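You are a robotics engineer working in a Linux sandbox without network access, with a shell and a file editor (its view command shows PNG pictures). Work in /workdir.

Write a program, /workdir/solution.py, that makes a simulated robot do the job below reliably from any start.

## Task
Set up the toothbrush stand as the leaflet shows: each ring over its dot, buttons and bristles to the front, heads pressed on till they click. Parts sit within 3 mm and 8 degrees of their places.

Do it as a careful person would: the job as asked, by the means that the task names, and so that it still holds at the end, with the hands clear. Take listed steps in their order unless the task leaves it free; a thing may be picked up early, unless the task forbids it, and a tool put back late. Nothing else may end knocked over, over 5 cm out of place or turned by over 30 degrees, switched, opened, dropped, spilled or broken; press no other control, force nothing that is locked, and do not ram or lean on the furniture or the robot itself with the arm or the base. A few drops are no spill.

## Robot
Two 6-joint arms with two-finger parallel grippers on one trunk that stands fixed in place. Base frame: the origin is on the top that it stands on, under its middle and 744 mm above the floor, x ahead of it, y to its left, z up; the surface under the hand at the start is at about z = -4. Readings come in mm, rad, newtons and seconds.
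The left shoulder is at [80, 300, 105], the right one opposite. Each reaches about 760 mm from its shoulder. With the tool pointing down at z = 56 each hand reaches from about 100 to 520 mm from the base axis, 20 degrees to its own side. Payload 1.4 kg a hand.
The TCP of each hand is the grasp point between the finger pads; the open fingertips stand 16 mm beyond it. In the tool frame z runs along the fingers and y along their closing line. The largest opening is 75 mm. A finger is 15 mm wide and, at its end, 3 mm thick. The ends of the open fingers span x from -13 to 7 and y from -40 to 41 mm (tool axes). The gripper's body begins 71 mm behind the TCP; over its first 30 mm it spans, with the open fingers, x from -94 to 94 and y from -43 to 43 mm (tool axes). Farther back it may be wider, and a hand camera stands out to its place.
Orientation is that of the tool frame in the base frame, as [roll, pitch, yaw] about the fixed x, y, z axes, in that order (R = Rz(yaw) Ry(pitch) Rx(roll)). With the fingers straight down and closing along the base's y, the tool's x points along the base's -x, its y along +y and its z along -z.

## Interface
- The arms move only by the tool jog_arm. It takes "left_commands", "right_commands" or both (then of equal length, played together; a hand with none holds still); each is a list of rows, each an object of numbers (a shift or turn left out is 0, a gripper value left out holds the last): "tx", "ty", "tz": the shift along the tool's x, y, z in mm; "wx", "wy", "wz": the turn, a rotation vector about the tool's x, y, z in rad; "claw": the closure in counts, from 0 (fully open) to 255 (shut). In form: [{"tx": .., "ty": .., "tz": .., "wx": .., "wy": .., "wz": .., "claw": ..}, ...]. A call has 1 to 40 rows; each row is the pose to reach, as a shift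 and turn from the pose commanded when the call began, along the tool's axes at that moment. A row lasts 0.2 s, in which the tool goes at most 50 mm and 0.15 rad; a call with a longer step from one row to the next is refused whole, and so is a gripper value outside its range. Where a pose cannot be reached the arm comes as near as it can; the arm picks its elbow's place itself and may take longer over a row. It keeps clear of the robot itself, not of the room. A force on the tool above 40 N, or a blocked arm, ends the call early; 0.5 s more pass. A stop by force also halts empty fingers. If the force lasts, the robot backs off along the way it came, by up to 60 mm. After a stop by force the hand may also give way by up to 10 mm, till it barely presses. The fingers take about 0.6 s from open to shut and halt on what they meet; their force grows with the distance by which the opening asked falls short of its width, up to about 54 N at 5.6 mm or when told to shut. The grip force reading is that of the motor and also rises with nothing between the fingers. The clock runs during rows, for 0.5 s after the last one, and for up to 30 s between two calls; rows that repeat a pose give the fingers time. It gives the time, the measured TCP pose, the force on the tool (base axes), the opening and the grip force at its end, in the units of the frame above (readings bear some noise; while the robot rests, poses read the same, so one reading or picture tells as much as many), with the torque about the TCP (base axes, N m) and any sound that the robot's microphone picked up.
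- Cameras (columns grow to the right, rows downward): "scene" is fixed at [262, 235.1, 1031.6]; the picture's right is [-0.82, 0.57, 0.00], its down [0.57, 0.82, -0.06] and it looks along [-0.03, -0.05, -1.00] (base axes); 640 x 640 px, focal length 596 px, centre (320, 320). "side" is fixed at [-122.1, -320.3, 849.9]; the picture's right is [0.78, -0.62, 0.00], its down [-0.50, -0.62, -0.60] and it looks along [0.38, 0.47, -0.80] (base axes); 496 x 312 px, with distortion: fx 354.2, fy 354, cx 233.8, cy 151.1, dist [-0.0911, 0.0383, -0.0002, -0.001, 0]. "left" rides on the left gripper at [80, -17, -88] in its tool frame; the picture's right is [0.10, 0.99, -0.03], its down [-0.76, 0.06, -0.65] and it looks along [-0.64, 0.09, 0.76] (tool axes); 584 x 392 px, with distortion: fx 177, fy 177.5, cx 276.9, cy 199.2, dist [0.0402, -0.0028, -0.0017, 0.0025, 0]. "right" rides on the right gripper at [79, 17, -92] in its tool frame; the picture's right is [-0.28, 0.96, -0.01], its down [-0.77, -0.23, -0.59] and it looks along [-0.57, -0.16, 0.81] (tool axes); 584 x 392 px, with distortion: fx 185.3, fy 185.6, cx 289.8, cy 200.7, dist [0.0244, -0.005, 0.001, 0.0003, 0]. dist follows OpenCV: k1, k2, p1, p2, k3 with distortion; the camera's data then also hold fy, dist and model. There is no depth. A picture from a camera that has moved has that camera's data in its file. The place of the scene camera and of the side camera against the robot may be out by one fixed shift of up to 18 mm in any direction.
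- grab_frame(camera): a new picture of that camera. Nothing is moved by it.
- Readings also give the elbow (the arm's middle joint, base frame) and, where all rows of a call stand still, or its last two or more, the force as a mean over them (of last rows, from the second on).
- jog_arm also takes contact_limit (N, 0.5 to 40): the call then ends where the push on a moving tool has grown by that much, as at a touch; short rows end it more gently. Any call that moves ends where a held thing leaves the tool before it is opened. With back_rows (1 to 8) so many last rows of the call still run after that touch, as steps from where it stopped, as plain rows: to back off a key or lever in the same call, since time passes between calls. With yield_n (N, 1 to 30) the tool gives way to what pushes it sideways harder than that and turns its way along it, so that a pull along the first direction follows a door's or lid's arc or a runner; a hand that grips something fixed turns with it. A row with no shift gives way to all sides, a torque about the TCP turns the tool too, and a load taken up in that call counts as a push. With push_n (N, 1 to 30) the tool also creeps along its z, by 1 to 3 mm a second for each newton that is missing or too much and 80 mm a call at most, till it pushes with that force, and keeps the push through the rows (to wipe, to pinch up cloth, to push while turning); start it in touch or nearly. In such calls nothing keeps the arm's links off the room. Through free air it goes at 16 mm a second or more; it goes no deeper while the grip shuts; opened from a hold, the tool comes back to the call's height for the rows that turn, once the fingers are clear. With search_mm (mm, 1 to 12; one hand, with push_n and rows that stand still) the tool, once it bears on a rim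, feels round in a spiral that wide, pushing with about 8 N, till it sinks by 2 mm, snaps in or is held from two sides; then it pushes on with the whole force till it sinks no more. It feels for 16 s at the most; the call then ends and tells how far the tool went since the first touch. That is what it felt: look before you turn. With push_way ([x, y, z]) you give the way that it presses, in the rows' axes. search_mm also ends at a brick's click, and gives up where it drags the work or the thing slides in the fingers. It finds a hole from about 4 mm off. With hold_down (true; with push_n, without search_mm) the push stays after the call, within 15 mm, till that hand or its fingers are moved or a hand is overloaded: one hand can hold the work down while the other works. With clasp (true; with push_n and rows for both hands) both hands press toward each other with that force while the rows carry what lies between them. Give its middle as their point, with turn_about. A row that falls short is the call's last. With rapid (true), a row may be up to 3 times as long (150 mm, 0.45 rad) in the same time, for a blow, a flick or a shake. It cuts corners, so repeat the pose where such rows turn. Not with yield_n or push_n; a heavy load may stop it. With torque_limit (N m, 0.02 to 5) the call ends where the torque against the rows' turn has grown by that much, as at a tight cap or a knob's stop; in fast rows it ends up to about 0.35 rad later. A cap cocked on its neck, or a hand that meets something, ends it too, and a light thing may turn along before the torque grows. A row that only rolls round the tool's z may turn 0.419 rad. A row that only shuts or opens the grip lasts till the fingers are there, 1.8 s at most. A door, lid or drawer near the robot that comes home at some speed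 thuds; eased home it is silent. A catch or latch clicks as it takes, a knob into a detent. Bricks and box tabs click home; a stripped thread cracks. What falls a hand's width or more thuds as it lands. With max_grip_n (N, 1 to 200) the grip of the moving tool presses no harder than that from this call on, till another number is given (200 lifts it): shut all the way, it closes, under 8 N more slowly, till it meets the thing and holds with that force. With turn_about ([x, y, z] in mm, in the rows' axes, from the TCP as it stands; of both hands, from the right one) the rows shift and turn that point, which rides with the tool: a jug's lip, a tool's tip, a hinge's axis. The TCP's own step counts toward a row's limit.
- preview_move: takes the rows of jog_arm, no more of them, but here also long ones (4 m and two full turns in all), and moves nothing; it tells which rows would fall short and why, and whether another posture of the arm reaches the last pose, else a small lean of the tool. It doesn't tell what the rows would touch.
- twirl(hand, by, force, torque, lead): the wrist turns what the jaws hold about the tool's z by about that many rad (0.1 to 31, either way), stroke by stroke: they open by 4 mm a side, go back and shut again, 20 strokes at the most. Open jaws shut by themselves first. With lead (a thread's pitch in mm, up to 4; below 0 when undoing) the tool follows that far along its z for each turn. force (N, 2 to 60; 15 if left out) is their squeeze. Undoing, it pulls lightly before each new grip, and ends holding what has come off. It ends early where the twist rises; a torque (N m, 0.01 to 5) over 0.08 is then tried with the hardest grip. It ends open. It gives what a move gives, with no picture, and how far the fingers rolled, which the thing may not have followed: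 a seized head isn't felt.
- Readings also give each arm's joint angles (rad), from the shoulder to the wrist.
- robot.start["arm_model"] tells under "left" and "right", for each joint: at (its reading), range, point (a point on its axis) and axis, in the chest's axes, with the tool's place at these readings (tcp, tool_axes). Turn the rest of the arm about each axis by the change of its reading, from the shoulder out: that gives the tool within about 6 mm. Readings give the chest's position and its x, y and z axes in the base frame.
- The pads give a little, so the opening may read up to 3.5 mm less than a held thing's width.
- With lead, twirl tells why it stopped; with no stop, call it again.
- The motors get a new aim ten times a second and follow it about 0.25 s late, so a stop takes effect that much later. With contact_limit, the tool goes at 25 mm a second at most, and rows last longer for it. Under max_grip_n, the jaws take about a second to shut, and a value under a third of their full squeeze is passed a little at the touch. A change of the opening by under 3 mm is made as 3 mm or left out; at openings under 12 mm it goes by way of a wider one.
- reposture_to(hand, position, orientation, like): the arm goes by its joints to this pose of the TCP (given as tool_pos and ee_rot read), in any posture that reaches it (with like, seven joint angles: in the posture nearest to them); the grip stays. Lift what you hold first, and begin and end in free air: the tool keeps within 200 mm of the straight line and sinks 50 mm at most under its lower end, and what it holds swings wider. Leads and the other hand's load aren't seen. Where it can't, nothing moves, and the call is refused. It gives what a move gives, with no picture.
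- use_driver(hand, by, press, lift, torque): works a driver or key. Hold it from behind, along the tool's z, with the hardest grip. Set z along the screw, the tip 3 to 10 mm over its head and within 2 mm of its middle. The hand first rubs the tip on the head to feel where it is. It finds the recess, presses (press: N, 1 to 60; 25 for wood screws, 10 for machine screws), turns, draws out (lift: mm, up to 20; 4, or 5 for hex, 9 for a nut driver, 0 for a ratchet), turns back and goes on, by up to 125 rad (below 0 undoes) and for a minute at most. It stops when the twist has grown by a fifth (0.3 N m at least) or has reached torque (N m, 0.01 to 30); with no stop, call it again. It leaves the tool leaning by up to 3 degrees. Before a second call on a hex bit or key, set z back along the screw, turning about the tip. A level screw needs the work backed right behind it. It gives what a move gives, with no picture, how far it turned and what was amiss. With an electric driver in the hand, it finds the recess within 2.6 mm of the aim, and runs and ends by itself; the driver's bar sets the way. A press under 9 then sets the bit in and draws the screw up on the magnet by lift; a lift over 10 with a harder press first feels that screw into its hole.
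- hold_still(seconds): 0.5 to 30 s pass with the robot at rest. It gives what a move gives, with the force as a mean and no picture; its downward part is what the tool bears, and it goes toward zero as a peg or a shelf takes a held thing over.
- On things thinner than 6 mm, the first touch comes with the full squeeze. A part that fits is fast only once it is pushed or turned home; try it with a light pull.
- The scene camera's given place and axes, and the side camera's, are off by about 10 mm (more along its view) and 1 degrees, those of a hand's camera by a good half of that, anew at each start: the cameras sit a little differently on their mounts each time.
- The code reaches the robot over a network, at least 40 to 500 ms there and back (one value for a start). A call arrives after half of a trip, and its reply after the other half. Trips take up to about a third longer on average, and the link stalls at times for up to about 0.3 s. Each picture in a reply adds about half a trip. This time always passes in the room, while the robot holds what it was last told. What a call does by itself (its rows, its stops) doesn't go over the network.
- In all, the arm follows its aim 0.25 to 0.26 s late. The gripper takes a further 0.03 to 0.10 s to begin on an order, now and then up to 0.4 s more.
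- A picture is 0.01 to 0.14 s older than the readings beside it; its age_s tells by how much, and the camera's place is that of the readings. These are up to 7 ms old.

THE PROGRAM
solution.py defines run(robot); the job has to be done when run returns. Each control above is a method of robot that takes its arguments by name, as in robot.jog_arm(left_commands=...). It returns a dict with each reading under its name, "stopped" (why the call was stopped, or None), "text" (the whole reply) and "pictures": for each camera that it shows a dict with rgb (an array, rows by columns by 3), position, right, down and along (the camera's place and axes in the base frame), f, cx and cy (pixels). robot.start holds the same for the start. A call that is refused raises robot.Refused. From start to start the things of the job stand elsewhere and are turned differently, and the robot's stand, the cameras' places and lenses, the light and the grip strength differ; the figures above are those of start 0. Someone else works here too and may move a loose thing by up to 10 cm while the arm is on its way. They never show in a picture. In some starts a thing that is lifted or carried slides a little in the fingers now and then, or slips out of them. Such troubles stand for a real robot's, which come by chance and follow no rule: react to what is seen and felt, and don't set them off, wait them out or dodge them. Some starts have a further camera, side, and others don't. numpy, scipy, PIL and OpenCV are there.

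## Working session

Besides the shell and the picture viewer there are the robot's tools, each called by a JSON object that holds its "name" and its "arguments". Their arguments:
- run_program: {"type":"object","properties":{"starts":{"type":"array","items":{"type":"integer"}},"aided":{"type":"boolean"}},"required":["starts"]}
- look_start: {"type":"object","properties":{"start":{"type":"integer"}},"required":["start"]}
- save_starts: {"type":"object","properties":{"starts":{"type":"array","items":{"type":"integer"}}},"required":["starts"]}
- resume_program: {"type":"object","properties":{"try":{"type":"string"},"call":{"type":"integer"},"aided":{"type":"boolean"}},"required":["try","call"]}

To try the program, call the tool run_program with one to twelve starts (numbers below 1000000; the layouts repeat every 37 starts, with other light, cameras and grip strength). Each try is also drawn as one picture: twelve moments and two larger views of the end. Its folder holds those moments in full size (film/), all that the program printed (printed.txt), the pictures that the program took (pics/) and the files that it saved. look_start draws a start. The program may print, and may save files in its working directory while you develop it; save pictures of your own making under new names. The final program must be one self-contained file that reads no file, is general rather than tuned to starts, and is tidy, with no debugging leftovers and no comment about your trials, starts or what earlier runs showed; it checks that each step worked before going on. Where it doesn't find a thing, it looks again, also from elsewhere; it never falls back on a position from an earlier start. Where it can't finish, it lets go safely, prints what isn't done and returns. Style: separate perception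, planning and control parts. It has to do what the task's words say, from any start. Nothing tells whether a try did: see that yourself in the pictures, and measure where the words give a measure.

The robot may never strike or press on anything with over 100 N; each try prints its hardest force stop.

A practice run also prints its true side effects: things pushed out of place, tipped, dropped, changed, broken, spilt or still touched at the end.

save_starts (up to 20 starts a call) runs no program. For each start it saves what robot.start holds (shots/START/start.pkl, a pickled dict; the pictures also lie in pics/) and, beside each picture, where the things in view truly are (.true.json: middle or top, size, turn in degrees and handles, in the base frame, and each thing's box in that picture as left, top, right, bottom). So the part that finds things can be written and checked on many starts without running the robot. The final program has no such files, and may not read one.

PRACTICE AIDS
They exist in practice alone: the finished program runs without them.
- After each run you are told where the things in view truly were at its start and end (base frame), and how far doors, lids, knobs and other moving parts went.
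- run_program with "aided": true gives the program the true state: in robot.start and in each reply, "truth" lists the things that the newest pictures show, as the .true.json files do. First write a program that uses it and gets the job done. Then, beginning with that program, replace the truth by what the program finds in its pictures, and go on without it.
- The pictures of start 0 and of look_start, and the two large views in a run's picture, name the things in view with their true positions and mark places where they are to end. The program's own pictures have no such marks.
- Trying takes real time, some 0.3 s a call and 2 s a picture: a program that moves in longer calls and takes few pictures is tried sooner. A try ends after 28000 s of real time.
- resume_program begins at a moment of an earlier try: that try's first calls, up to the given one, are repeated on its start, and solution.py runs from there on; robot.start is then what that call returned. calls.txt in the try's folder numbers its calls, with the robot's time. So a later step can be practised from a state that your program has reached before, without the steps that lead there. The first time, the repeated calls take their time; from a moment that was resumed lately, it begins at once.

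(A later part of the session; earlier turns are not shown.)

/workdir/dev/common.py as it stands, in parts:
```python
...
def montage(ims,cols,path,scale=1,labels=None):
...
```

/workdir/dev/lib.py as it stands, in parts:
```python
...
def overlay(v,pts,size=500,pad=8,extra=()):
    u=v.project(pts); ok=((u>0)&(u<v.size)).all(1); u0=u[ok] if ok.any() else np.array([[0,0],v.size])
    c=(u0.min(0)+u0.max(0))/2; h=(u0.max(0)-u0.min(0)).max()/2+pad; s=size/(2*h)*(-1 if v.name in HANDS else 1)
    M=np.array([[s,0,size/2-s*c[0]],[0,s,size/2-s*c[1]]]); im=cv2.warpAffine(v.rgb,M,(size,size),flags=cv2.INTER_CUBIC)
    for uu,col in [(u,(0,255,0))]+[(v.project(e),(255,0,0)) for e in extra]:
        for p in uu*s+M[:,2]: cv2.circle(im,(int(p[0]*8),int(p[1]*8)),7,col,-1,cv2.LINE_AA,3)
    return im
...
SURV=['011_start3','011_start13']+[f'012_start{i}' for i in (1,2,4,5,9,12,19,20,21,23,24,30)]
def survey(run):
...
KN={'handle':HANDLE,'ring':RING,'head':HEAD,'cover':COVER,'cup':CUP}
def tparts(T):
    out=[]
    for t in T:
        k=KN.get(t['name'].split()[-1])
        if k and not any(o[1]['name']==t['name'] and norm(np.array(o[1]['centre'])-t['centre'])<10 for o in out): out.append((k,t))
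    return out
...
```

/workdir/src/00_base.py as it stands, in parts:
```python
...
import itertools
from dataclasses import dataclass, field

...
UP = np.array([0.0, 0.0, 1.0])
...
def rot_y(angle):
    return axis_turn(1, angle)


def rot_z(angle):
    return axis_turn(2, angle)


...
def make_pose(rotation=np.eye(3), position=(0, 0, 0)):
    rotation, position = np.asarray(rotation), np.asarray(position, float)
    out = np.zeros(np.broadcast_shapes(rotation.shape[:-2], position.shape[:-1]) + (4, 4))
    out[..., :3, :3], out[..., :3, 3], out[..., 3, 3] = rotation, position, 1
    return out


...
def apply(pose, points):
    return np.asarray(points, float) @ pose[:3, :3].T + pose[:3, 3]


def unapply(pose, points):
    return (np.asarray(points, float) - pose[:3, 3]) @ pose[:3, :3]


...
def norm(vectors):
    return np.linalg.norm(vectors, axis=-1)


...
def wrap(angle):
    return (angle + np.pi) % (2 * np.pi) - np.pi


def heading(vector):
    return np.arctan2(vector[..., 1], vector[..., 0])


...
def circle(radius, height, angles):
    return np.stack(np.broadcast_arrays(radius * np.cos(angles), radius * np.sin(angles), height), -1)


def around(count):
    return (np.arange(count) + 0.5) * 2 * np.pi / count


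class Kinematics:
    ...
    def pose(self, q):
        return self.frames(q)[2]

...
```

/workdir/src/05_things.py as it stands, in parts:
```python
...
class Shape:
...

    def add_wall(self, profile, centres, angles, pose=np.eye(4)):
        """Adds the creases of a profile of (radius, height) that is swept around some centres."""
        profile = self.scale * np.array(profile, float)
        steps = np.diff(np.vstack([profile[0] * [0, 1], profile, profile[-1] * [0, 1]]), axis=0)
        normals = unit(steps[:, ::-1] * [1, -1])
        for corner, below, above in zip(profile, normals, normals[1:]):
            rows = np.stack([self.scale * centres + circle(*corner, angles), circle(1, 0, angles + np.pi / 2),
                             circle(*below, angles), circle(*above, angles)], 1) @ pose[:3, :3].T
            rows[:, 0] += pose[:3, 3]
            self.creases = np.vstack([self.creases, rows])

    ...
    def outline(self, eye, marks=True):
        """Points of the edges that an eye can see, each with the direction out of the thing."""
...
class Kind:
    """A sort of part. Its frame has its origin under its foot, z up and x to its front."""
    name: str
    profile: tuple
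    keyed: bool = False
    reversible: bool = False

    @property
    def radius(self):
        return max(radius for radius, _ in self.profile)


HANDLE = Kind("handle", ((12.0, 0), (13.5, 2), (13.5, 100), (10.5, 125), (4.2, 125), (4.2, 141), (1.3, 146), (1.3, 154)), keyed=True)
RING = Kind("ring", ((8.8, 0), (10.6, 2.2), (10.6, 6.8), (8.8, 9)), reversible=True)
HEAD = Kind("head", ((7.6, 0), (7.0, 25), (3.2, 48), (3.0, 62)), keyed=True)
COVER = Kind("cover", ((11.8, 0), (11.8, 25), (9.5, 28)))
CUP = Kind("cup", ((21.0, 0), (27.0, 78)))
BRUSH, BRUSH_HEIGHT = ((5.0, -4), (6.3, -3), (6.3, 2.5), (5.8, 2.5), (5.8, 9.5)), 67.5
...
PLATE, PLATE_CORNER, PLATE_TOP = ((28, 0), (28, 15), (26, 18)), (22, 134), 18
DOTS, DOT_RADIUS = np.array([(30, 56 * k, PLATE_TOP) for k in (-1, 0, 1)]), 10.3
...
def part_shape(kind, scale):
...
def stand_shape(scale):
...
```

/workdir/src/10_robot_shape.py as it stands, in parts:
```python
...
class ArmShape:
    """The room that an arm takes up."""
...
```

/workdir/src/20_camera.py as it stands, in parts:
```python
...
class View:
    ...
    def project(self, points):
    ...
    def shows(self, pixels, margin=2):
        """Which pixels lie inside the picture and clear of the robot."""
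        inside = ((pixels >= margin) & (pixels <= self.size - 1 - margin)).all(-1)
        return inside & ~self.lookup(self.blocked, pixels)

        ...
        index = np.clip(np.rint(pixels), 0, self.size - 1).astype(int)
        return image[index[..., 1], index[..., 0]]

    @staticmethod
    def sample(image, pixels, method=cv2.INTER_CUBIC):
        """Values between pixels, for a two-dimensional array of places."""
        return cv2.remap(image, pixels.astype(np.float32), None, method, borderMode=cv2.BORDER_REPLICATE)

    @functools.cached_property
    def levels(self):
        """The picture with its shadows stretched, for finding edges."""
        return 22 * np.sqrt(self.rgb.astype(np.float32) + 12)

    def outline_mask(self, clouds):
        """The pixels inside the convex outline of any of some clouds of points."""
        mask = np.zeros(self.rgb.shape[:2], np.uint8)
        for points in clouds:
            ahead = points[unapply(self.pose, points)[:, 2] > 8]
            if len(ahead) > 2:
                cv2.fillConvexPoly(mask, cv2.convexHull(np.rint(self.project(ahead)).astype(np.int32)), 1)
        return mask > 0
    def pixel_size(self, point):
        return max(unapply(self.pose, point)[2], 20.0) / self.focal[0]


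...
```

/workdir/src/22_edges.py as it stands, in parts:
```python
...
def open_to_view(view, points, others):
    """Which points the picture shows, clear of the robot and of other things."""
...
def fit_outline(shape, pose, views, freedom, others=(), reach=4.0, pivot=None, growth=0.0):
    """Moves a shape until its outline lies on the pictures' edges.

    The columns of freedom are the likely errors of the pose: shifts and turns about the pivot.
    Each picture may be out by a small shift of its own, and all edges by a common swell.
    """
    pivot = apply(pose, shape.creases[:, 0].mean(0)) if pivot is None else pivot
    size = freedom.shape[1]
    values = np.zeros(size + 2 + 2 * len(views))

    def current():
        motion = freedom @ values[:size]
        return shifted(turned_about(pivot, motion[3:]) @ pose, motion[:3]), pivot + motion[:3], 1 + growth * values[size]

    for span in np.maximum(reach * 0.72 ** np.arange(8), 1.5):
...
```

View /workdir/pics/a.png

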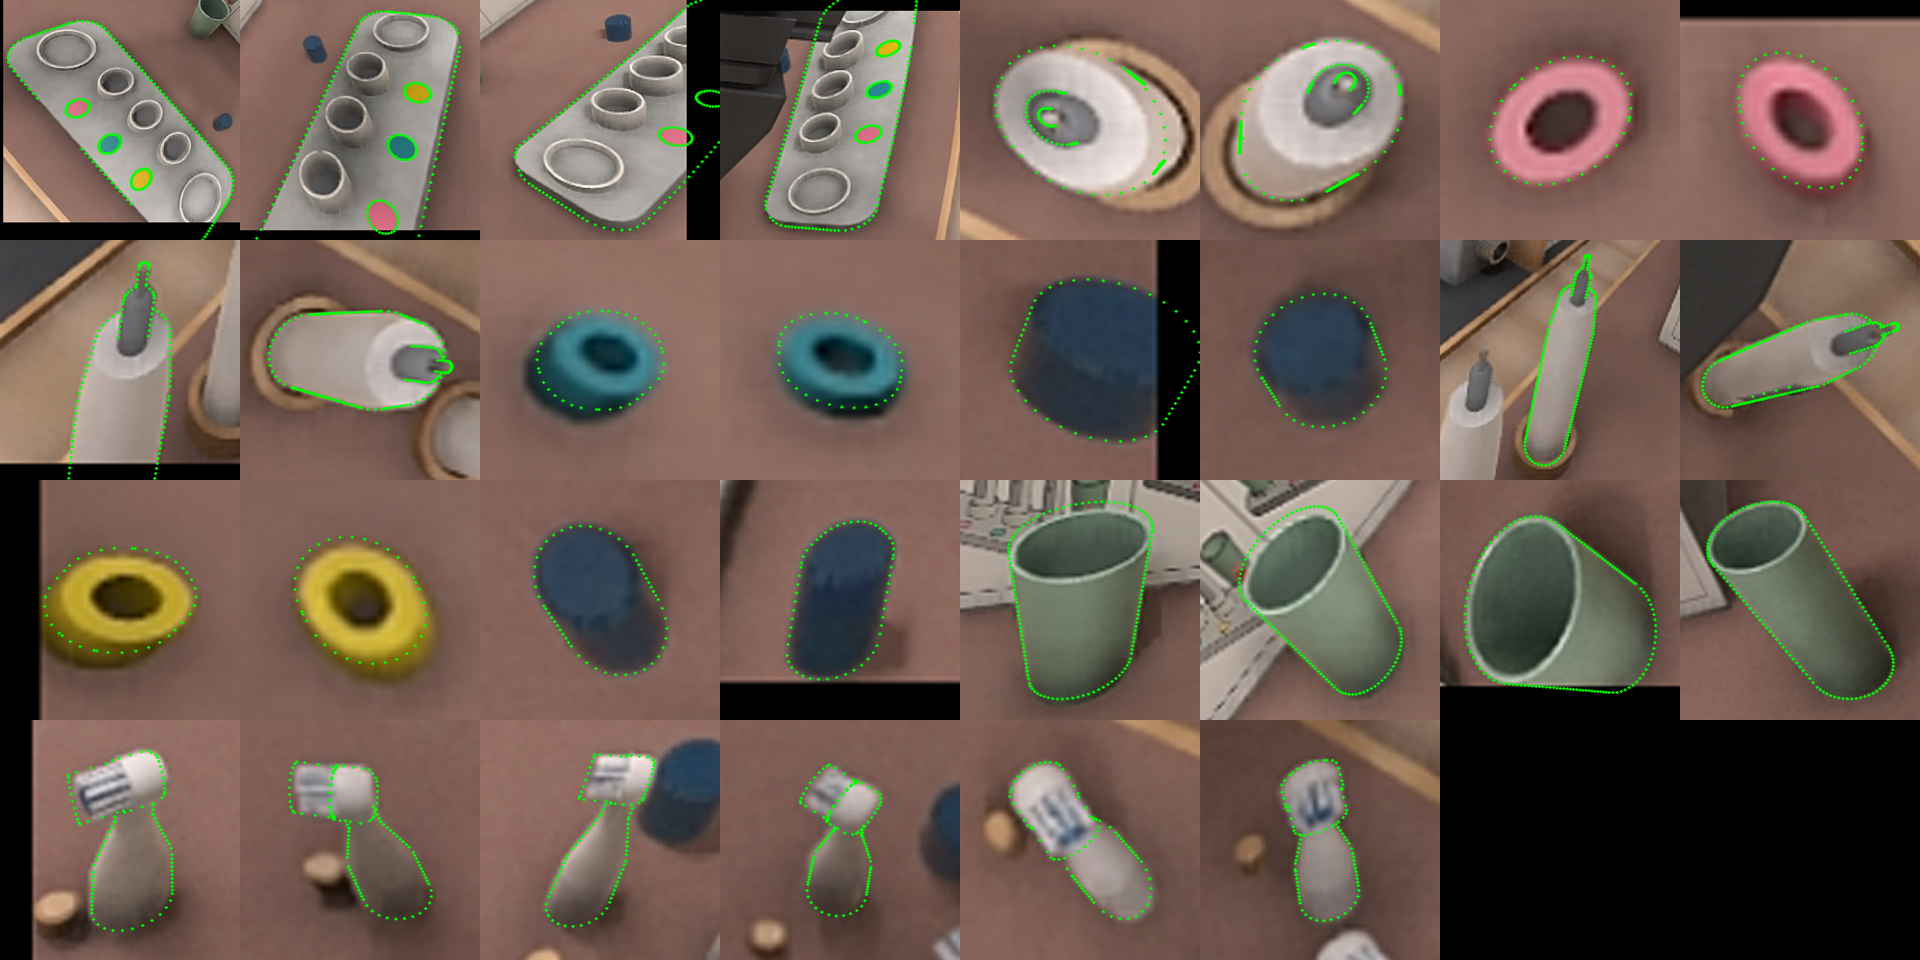

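```bash
cd /workdir && cat > src/21_colour.py <<'E'


# ======================================================================================
# Perception: colours
# ======================================================================================

def tint(rgb):
    """Colours as log red over green, log blue over green, and a tenth of the log brightness."""
    red, green, blue = np.moveaxis(np.log(np.asarray(rgb, np.float32) + 3), -1, 0)
    return np.stack([red - green, blue - green, 0.1 * green], -1)


class Palette:
    """The colours of the scene as tints against white; the grey fingers tell each camera's white."""

    DOT_COLOURS = ("pink", "teal", "yellow")
    FINGER = (0.07, -0.08, -0.137)
    USUAL = {"pink": (0.52, 0.18, -0.05), "teal": (-0.8, 0.02, -0.04), "yellow": (0.15, -1.0, -0.01),
             "blue": (-0.3, 0.24, -0.09), "mint": (-0.12, -0.17, -0.05), "white": (0.04, -0.04, -0.02),
             "dark": (0.04, -0.04, -0.17), "board": (0.2, -0.15, -0.05), "table": (0.13, -0.3, -0.01)}

    def __init__(self, views, shapes):
        self.colours = {name: np.array(value, np.float32) for name, value in self.USUAL.items()}
        self.white = {}
        for hand in HANDS:
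            greys = []
            for view in (view for view in views if view.name == hand):
                fingers = shapes[hand].hand(view.tool, view.opening)[:6]
                mask = view.outline_mask([apply(pose, hull.rim) for hull, pose in fingers])
                greys.append(np.median(tint(view.rgb[ndimage.binary_erosion(mask, iterations=8)]), 0))
            self.white[hand] = (np.median(greys, 0) - self.FINGER).astype(np.float32)

    def balance(self, view):
        view.tints = tint(cv2.GaussianBlur(view.rgb, (0, 0), 0.6)) - self.white[view.name]

    def likeness(self, name, tints):
        """From 0 to 1: how much nearer tints are to one colour than to any other."""
        own = self.colours[name]
        rivals = np.array([value for other, value in self.colours.items() if other != name])
        gaps = own - rivals
        leads = (tints @ gaps.T - ((own + rivals) / 2 * gaps).sum(1)) / (gaps ** 2).sum(1)
        return np.clip(0.5 + 2.5 * leads.min(-1), 0, 1)


def level_grid(low, high, step, height):
    """A grid of points on a level, indexed by x and y."""
    x, y = np.meshgrid(np.arange(low[0], high[0], step), np.arange(low[1], high[1], step), indexing="ij")
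    return np.stack([x, y, np.full(x.shape, height)], -1).astype(float)


def common_tints(views, points):
    """The median tint that the pictures show at each point of a grid, and how many show it."""
    layers = np.full((len(views),) + points.shape, np.inf, np.float32)
    for layer, view in zip(layers, views):
        pixels, sight = view.project(points), view.eye - points
        seen = view.shows(pixels) & (sight[..., 2] > 0.25 * norm(sight)) & (norm(sight) < 3 * view.focal[0])
        layer[seen] = view.sample(view.tints, pixels, cv2.INTER_LINEAR)[seen]
    counts = np.isfinite(layers[..., 0]).sum(0)
    layers.sort(0)
    middle = [np.take_along_axis(layers, index[None, ..., None], 0)[0] for index in ((counts - 1) // 2, counts // 2)]
    return np.nan_to_num((middle[0] + middle[1]) / 2, posinf=0.0), counts
E
cat >> dev/lib.py <<'E'
def psurvey(run):
    s,V,F,cal,X,T=survey(run); sh={h:ArmShape(cal[h].kinematics,cal[h].mount) for h in HANDS}; pal=Palette(V,sh)
    for v in V: pal.balance(v)
    return V,cal,sh,pal,X,T
def untint(t): 
    g=t[...,2]*10; return np.clip(np.exp(np.stack([g+t[...,0],g,g+t[...,1]],-1))*190,0,255).astype(np.uint8)
E
cd dev && cat > t26.py <<'E'
from lib import *
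import time
ims=[]
for r in SURV[::2]+SURV[1:2]:
    V,cal,sh,pal,X,T=psurvey(r); t0=time.time(); g=level_grid((-100,-750),(620,750),3,4); t,n=common_tints(V,g); print(r,time.time()-t0)
    L=np.stack([pal.likeness(k,t) for k in pal.colours],-1); C=np.array([(255,100,160),(0,200,200),(255,230,0),(0,0,255),(0,255,0),(255,255,255),(40,40,40),(120,70,50),(190,160,100)])
    ims+=[np.vstack([untint(t)[::-1,::-1],((L@C)*(n>0)[...,None]).clip(0,255).astype(np.uint8)[::-1,::-1]])]
montage(ims,4,'a.png',labels=SURV[::2]+SURV[1:2])
E
python t26.py
```

```text
011_start3 0.6193110942840576
012_start1 0.5748281478881836
012_start4 0.5815746784210205
012_start9 0.5530533790588379
012_start19 0.5659811496734619
012_start21 0.5758082866668701
012_start24 0.5744514465332031
011_start13 0.5542917251586914
```

View /workdir/pics/a.png

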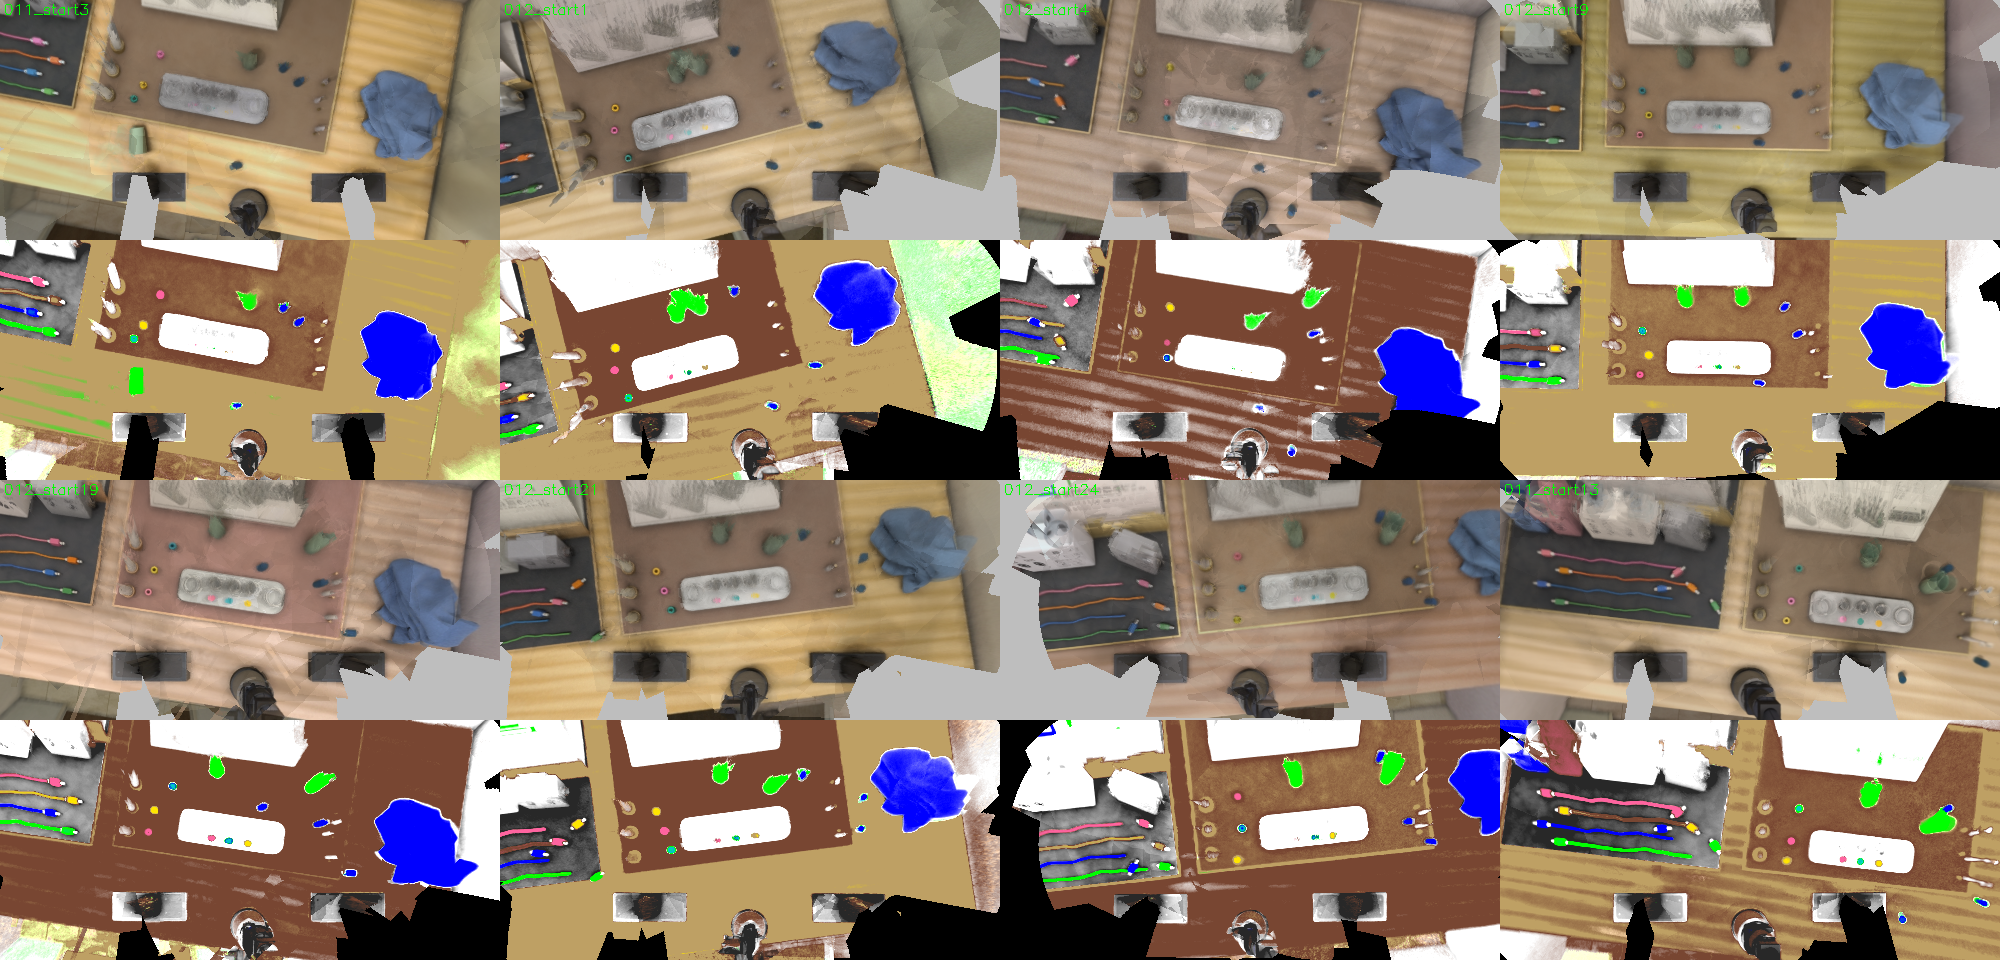

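```bash
cd /workdir && cat > src/24_find.py <<'E'


# ======================================================================================
# Perception: finding the stand and the parts
# ======================================================================================

@dataclass(eq=False)
class Part:
    """A part as it was last seen."""
    kind: Kind
    colour: str
    shape: Shape
    pose: np.ndarray
    score: float = 0.0

    def __str__(self):
        return f"{self.colour} {self.kind.name}"

    @property
    def middle(self):
        return apply(self.pose, self.shape.middle)

    @property
    def lying(self):
        return abs(self.pose[2, 2]) < 0.7

    def hides(self, eye, points):
        return self.shape.hides(unapply(self.pose, eye), unapply(self.pose, points), 1.0)


class Site:
    """The stand and the board under it. The stand's x points to its front, its y to the robot's right."""

    BOARD_THICKNESS, BOARD_BORDER = 9.0, 8.0

    def __init__(self, pose, scale, dot_colours):
        self.pose, self.scale, self.dot_colours = pose, scale, dot_colours
        self.shape = stand_shape(scale)
        self.board_pose, self.board_edges = pose, (np.inf, np.inf, np.inf)

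    def spot(self, point):
        return self.pose @ make_pose(position=self.scale * np.array(point))

    def inside_board(self, points):
        """How far points lie inside the board's front, left and right edge."""
        front, right, _ = np.moveaxis(unapply(self.board_pose, points), -1, 0)
        return np.min([edge - out for edge, out in zip(self.board_edges, (front, -right, right))], 0)

    def floor(self, points):
        return self.board_pose[2, 3] - self.BOARD_THICKNESS * self.scale * (self.inside_board(points) < 0)

    def in_work_area(self, points):
        """Leaves out the work place next door, and what lies far off."""
        front, right, _ = np.moveaxis(unapply(self.board_pose, points), -1, 0)
        next_door = (right < -self.board_edges[1] - 45) & (front < self.board_edges[0] + 25)
        return ~next_door & (abs(right) < 600) & (front > -380)


def best_views(views, point, count):
    seeing = [view for view in views if open_to_view(view, point + circle(8, 0, around(4)), ()).sum() > 2]
    return sorted(seeing, key=lambda view: norm(view.eye - point) / view.focal[0])[:count]


def find_stand(views, palette):
    """Looks for a long white plate with three dots of different colours."""
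    step = 3.0
    grid = level_grid((40, -650), (600, 650), step, PLATE_TOP)
    tints, counts = common_tints(views, grid)
    plates = ndimage.binary_fill_holes((palette.likeness("white", tints) > 0.5) & (counts > 1))
    plates = cv2.morphologyEx(plates.astype(np.uint8), cv2.MORPH_OPEN,
                              cv2.getStructuringElement(cv2.MORPH_ELLIPSE, (17, 17)))
    labels, count = ndimage.label(plates)
    for label in range(1, count + 1):
        centre, sides, angle = cv2.minAreaRect(grid[labels == label, :2].astype(np.float32))
        scale = max(sides) / (2 * (PLATE_CORNER[1] + PLATE[0][0]))
        if not (0.8 < scale < 1.25 and 2.3 < max(sides) / min(sides) < 4):
            continue
        near = best_views(views, np.r_[centre, PLATE_TOP], 14)
        front = np.radians(angle) + np.pi / 2 * (sides[0] > sides[1])
        fits = [fit_outline(stand_shape(scale), make_pose(rot_z(front + flip), np.r_[centre, height]), near,
                            np.diag([8, 8, 8, 0, 0, 0.05]), reach=7, growth=0.05)
                for flip in (0, np.pi) for height in (-6, 2, 10)]
        fit = max(fits, key=lambda fit: fit.support)
        dots = apply(fit.pose, scale * fit.growth * (DOTS[:, None] + circle(4, 0, around(8))))
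        colours = np.median(common_tints(near, dots)[0], 1)
        likeness = np.array([palette.likeness(name, colours) for name in palette.DOT_COLOURS])
        if likeness.max(1).min() > 0.5:
            names = [palette.DOT_COLOURS[k] for k in likeness.argmax(0)]
            palette.colours.update(zip(names, colours))
            return Site(fit.pose, scale * fit.growth, names)
    return None


def find_board(views, palette, site):
    """Finds the light border of the board around the stand, and the colours of board and table."""
    distances, edges, insides, outsides = np.arange(0, 300, 1.5), [], [], []
    for direction, start, widths in (((1, 0, 0), 58, (-250, 250)), ((0, -1, 0), 200, (-200, 40)),
                                     ((0, 1, 0), 200, (-40, 200))):
        lines = ((start + distances)[:, None, None] * np.array(direction)
                 + np.linspace(*widths, 60)[:, None] * np.cross(UP, direction))
        profile = np.median(common_tints(views, apply(site.pose, site.scale * lines))[0], 1)
        rise = (profile[4:] - profile[:-4]) @ [0, -1, 10]
        border = np.argmax(rise > min(0.25, 0.6 * rise.max())) + 3
        edges.append(site.scale * (start + distances[border] + site.BOARD_BORDER))
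        insides.append(profile[max(border - 40, 0):border - 2])
        outsides.append(profile[border + 12:border + 28])
    site.board_edges = tuple(edges)
    palette.colours.update(board=np.median(np.vstack(insides), 0), table=np.median(np.vstack(outsides), 0))


def resting_pose(part, rotation, spot):
    """The pose in which a part, so turned, has its middle over a spot of the floor."""
    lowest = (part.shape.creases[:, 0] @ rotation[2]).min()
    return make_pose(rotation, spot - np.r_[(rotation @ part.shape.middle)[:2], lowest])


def lying_turn(kind, direction, roll=0.0):
    return rot_z(direction) @ rot_y(np.pi / 2 - kind.taper) @ rot_z(roll)


def colour_contrast(part, views, palette, others=(), shifts=np.zeros((1, 3)), band=0.0):
    """How much more of a part's colour lies just inside its outline than outside, for some shifts of it."""
    total, weight = np.zeros(len(shifts)), 1e-6
    for view in views:
        points, outward = part.shape.outline(unapply(part.pose, view.eye), marks=False)
        every = slice(None, None, len(points) // 40 + 1)
        points, outward = apply(part.pose, points[every]), outward[every] @ part.pose[:3, :3].T
        seen, pixel = open_to_view(view, points, others), view.pixel_size(part.middle)
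        if seen.sum() > 5:
            step = outward[seen] * max(band, 1.6 * pixel, 1.4)
            pixels = view.project(np.vstack([points[seen] - step, points[seen] + step]) + shifts[:, None])
            inside, outside = np.hsplit(palette.likeness(part.colour, view.sample(view.tints, pixels)), 2)
            worth = seen.mean() * min(1.0, 1.2 / pixel) ** 2
            total, weight = total + worth * (inside - outside).mean(1), weight + worth
    return total / max(weight, 0.3)


def align_by_colour(part, spot, lying, views, palette, others):
    """The best resting pose of a part near a spot."""
    def trial(direction, centre, along, across):
        rotation = lying_turn(part.kind, direction) if lying else part.pose[:3, :3]
        shifts = level_grid((-2, -2), (3, 3), 1, 0).reshape(-1, 3) * [along, across, 0] @ rot_z(direction).T
        moved = replace(part, pose=resting_pose(part, rotation, centre))
        scores = colour_contrast(moved, views, palette, others, shifts, band=0.8 * across)
        return scores.max(), direction, centre + shifts[scores.argmax()], rotation

    across = 0.3 * part.kind.radius
    along, turn = max(across, 0.25 * part.shape.middle[2] * lying), np.pi / 8
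    trials = [trial(direction, spot, along, across) for direction in around(16 if lying else 1)]
    for _ in range(3):
        _, direction, centre, _ = max(trials, key=lambda row: row[0])
        along, across, turn = 0.55 * along, 0.55 * across, 0.5 * turn
        trials = [trial(direction + side * turn, centre, along, across) for side in ((-1, 0, 1) if lying else (0,))]
    score, _, centre, rotation = max(trials, key=lambda row: row[0])
    return replace(part, pose=resting_pose(part, rotation, centre), score=score)


def find_parts(wanted, views, palette, site, known=()):
    """Looks all over the work area for loose parts of some kinds and colours; the likeliest come first."""
    step = 3.0
    ground = level_grid((-110, site.pose[1, 3] - 600), (640, site.pose[1, 3] + 600), step, 0)
    ground[..., 2] = site.floor(ground)
    overhead = functools.cache(lambda height: common_tints(views, ground + height * UP))
    found = []
    for (kind, colour), lying in itertools.product(dict.fromkeys(wanted), (False, True)):
        model = Part(kind, colour, part_shape(kind, site.scale), site.pose)
        height = kind.radius if lying else min(model.shape.middle[2], 3 * kind.radius)
        tints, counts = overhead(min((8, 18, 40), key=lambda level: abs(level - height)))
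        likeness = palette.likeness(colour, tints) * (counts > 0)
        blobs = np.subtract(*[ndimage.gaussian_filter(likeness, share * kind.radius / step) for share in (0.55, 1.6)])
        peaks = (blobs == ndimage.maximum_filter(blobs, int(2 * kind.radius / step) | 1)) & (blobs > 0.1)
        peaks &= site.in_work_area(ground)
        for spot in ground[peaks][np.argsort(-blobs[peaks])][:10 if lying else 25]:
            near = best_views(views, spot + height * UP, 6)
            found.append(align_by_colour(model, spot, lying, near, palette, known))
    return sorted(found, key=lambda part: -part.score)
E
python - <<'E'
p='/workdir/src/05_things.py'; s=open(p).read()
s=s.replace("    reversible: bool = False\n","    reversible: bool = False\n    taper: float = 0.0\n").replace("(27.0, 78)))","(27.0, 78)), taper=0.077)")
s=s.replace('''    def add_wall(''','''    @functools.cached_property
    def middle(self):
        return UP * self.creases[:, 0, 2].max() / 2

    def add_wall(''')
open(p,'w').write(s)
p='/workdir/src/00_base.py'; s=open(p).read()
s=s.replace("import dataclass, field","import dataclass, replace"); open(p,'w').write(s)
p='/workdir/src/22_edges.py'; s=open(p).read()
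s=s.replace("shape.creases[:, 0].mean(0)","shape.middle"); open(p,'w').write(s)
E
cd dev && cat > t27.py <<'E'
from lib import *
import time
W=[(HANDLE,'white')]*3+[(RING,c) for c in Palette.DOT_COLOURS]+[(HEAD,'white')]*3+[(COVER,'blue')]*3+[(CUP,'mint')]*2
for r in SURV[int(sys.argv[1])::2]:
    V,cal,sh,pal,X,T=psurvey(r); t0=time.time(); site=find_stand(V,pal); t1=time.time(); find_board(V,pal,site); st=[t for t in T if t['name'].endswith('stand')][0]
    F=find_parts(W,V,pal,site)
    print(r,site.pose[:3,3]-np.r_[st['centre'][:2],st['foot_top_z'][0]],'%.1f %.3f'%(np.degrees(wrap(heading(site.pose[:3,0])-np.radians(st['yaw']-90))),site.scale*324/st['size'][0]),site.dot_colours,np.array(site.board_edges)/site.scale,'%.1f %.1f'%(t1-t0,time.time()-t1))
    TP=tparts(T); o=''
    for k in KN.values():
        good=[];bad=[0]
        for kk,t in TP:
            if kk is k:
                c=[p for p in F if p.kind is k and norm(p.middle-t['centre'])<9]; f=lambda l:max([p.score for p in c if p.lying==l]+[0]); l=30<t['tilt']<150; good.append('%d/%d'%(100*f(l),100*f(not l))+'L'*l)
        bad+=[p.score for p in F if p.kind is k and min(norm(p.middle[:2]-t['centre'][:2]) for kk,t in TP if kk is k)>20]
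        o+=f"  {k.name} {' '.join(good)} ({int(100*max(bad))})"
    print(o)
E
export OMP_NUM_THREADS=1; python t27.py 0 > o0.txt 2>&1 & python t27.py 1 > o1.txt 2>&1; wait; cat o0.txt o1.txt
```

```text
011_start3 [-2.74  1.57 -3.83] -0.6 0.998 ['pink', 'teal', 'yellow'] [102.  359.5 362.5] 1.4 8.8
  handle 66/0 64/0 64/0 (49)  ring 86/0 99/59 99/71 (67)  head 85/0 90/0 79/0 (39)  cover 40/0 66/45 63/51 (49)  cup 74/0L 79/0 (14)
012_start1 [-2.58 -0.36 -1.96] 0.6 0.997 ['pink', 'teal', 'yellow'] [102.  362.5 356.5] 1.1 7.5
  handle 40/0 45/0 48/0 (48)  ring 90/54 95/64 89/0 (62)  head 76/0 82/0 77/0 (39)  cover 39/0 33/40 42/47 (45)  cup 75/0 73/0 (13)
012_start4 [-1.61  0.92 -2.41] -0.1 0.997 ['pink', 'teal', 'yellow'] [102.  362.5 361. ] 1.3 6.7
  handle 36/0 45/0 35/0 (49)  ring 61/37 24/20 85/58 (56)  head 76/0 76/0 74/0 (36)  cover 44/40 33/32 58/43 (43)  cup 51/0 51/0 (9)
012_start9 [-3.14  0.11 -1.44] -0.0 0.997 ['pink', 'teal', 'yellow'] [102.  361.  362.5] 1.4 6.9
  handle 50/0 63/0 64/0 (39)  ring 71/43 93/0 96/0 (66)  head 64/0 74/0 89/0 (38)  cover 43/41 42/0 48/51 (47)  cup 80/0 75/0 (8)
012_start19 [-1.77  1.16 -3.35] -0.6 0.996 ['pink', 'teal', 'yellow'] [102.  362.5 362.5] 1.3 6.4
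  handle 58/0 49/0 53/0 (35)  ring 65/32 40/30 70/45 (69)  head 72/0 81/0 81/0 (39)  cover 71/52L 62/45 54/38 (44)  cup 80/0 87/0 (9)
012_start21 [-2.5   0.17 -0.23] 0.3 0.994 ['pink', 'teal', 'yellow'] [102.  362.5 362.5] 1.4 7.4
  handle 0/0 48/0 51/0 (61)  ring 70/0 81/48 99/0 (66)  head 82/0 91/0 95/0 (38)  cover 38/41 37/28 47/50 (44)  cup 66/0 65/0 (14)
012_start24 [-2.27 -1.14 -2.99] 0.1 1.001 ['pink', 'teal', 'yellow'] [100.5 361.  356.5] 1.4 7.6
  handle 58/0 54/0 67/0 (33)  ring 99/0 92/57 67/49 (62)  head 69/0 81/0 77/0 (47)  cover 36/0 40/0 37/44 (56)  cup 64/0 81/0 (16)
011_start13 [-1.99 -1.28 -2.33] 0.4 1.002 ['pink', 'teal', 'yellow'] [102.  361.  359.5] 1.1 7.0
  handle 44/0 57/0 54/0 (51)  ring 90/50 97/55 64/54 (60)  head 62/0 70/0 72/0 (66)  cover 40/0 42/0 43/0 (45)  cup 83/0 84/0 (16)
012_start2 [-1.56 -0.06 -2.31] -0.3 1.002 ['pink', 'teal', 'yellow'] [102.  359.5 359.5] 1.3 7.4
  handle 51/0 55/0 54/0 (23)  ring 94/59 57/40 99/82 (68)  head 64/0 83/0 87/0 (31)  cover 32/26 48/41 48/46 (50)  cup 83/0 90/0 (23)
012_start5 [-3.71 -0.19 -2.03] 0.4 0.994 ['pink', 'teal', 'yellow'] [102.  361.  362.5] 1.3 7.0
  handle 25/0 63/0 67/0 (29)  ring 99/0 99/0 91/44 (62)  head 79/0 80/0 88/0 (40)  cover 0/0 45/35 49/54 (50)  cup 83/0 78/0 (18)
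012_start12 [ 0.19  1.8  -4.11] -0.5 1.003 ['pink', 'teal', 'yellow'] [100.5 359.5 359.5] 1.2 7.0
  handle 47/0 47/0 53/0 (37)  ring 84/51 51/33 40/33 (63)  head 75/0 81/0 84/0 (37)  cover 51/37 41/35 46/42 (53)  cup 75/0 69/0 (11)
012_start20 [-2.26  0.08 -1.29] -0.8 0.994 ['pink', 'teal', 'yellow'] [102.  362.5 361. ] 1.2 7.3
  handle 54/0 58/0 55/0 (35)  ring 90/57 99/66 98/0 (59)  head 52/0 70/0 81/0 (53)  cover 45/42 48/31 43/44 (38)  cup 51/0 54/0 (23)
012_start23 [-2.51  0.86 -2.26] -0.0 0.996 ['pink', 'teal', 'yellow'] [100.5 362.5 359.5] 1.1 6.7
  handle 43/0 57/0 47/0 (39)  ring 77/46 99/56 81/46 (63)  head 0/0 0/0 36/0 (35)  cover 0/0 32/0 38/0 (53)  cup 55/0 57/0 (12)
012_start30 [-0.19  0.46 -1.85] -0.3 0.998 ['pink', 'teal', 'yellow'] [102. 361. 361.] 1.3 8.0
  handle 70/0 63/0 69/0 (36)  ring 96/50 90/53 99/65 (67)  head 67/0 73/0 76/0 (39)  cover 48/46L 45/41 53/48 (51)  cup 85/0 80/0 (13)
```

```bash
cd /workdir/dev && cat > t28.py <<'E'
from lib import *
ims=[];L=[]
for r,n in (('012_start23','head'),('012_start23','cover'),('012_start21','handle'),('012_start5','cover'),('012_start4','ring'),('012_start4','handle')):
    V,cal,sh,pal,X,T=psurvey(r)
    for k,t in tparts(T):
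        if k.name==n:
            c=np.array(t['centre']); B=best_views(V,c,6)
            for v in (B+B+B)[:3]:
                ims.append(overlay(v,c+np.array([[0,0,1],[0,0,-1]])*max(t['size'])*.6,200,12)); L.append('%s %d %.1f'%(r[-2:],len(B),v.pixel_size(c)))
montage(ims,9,'a.png',labels=L)
E
python t28.py
```

```text
(no output)
```

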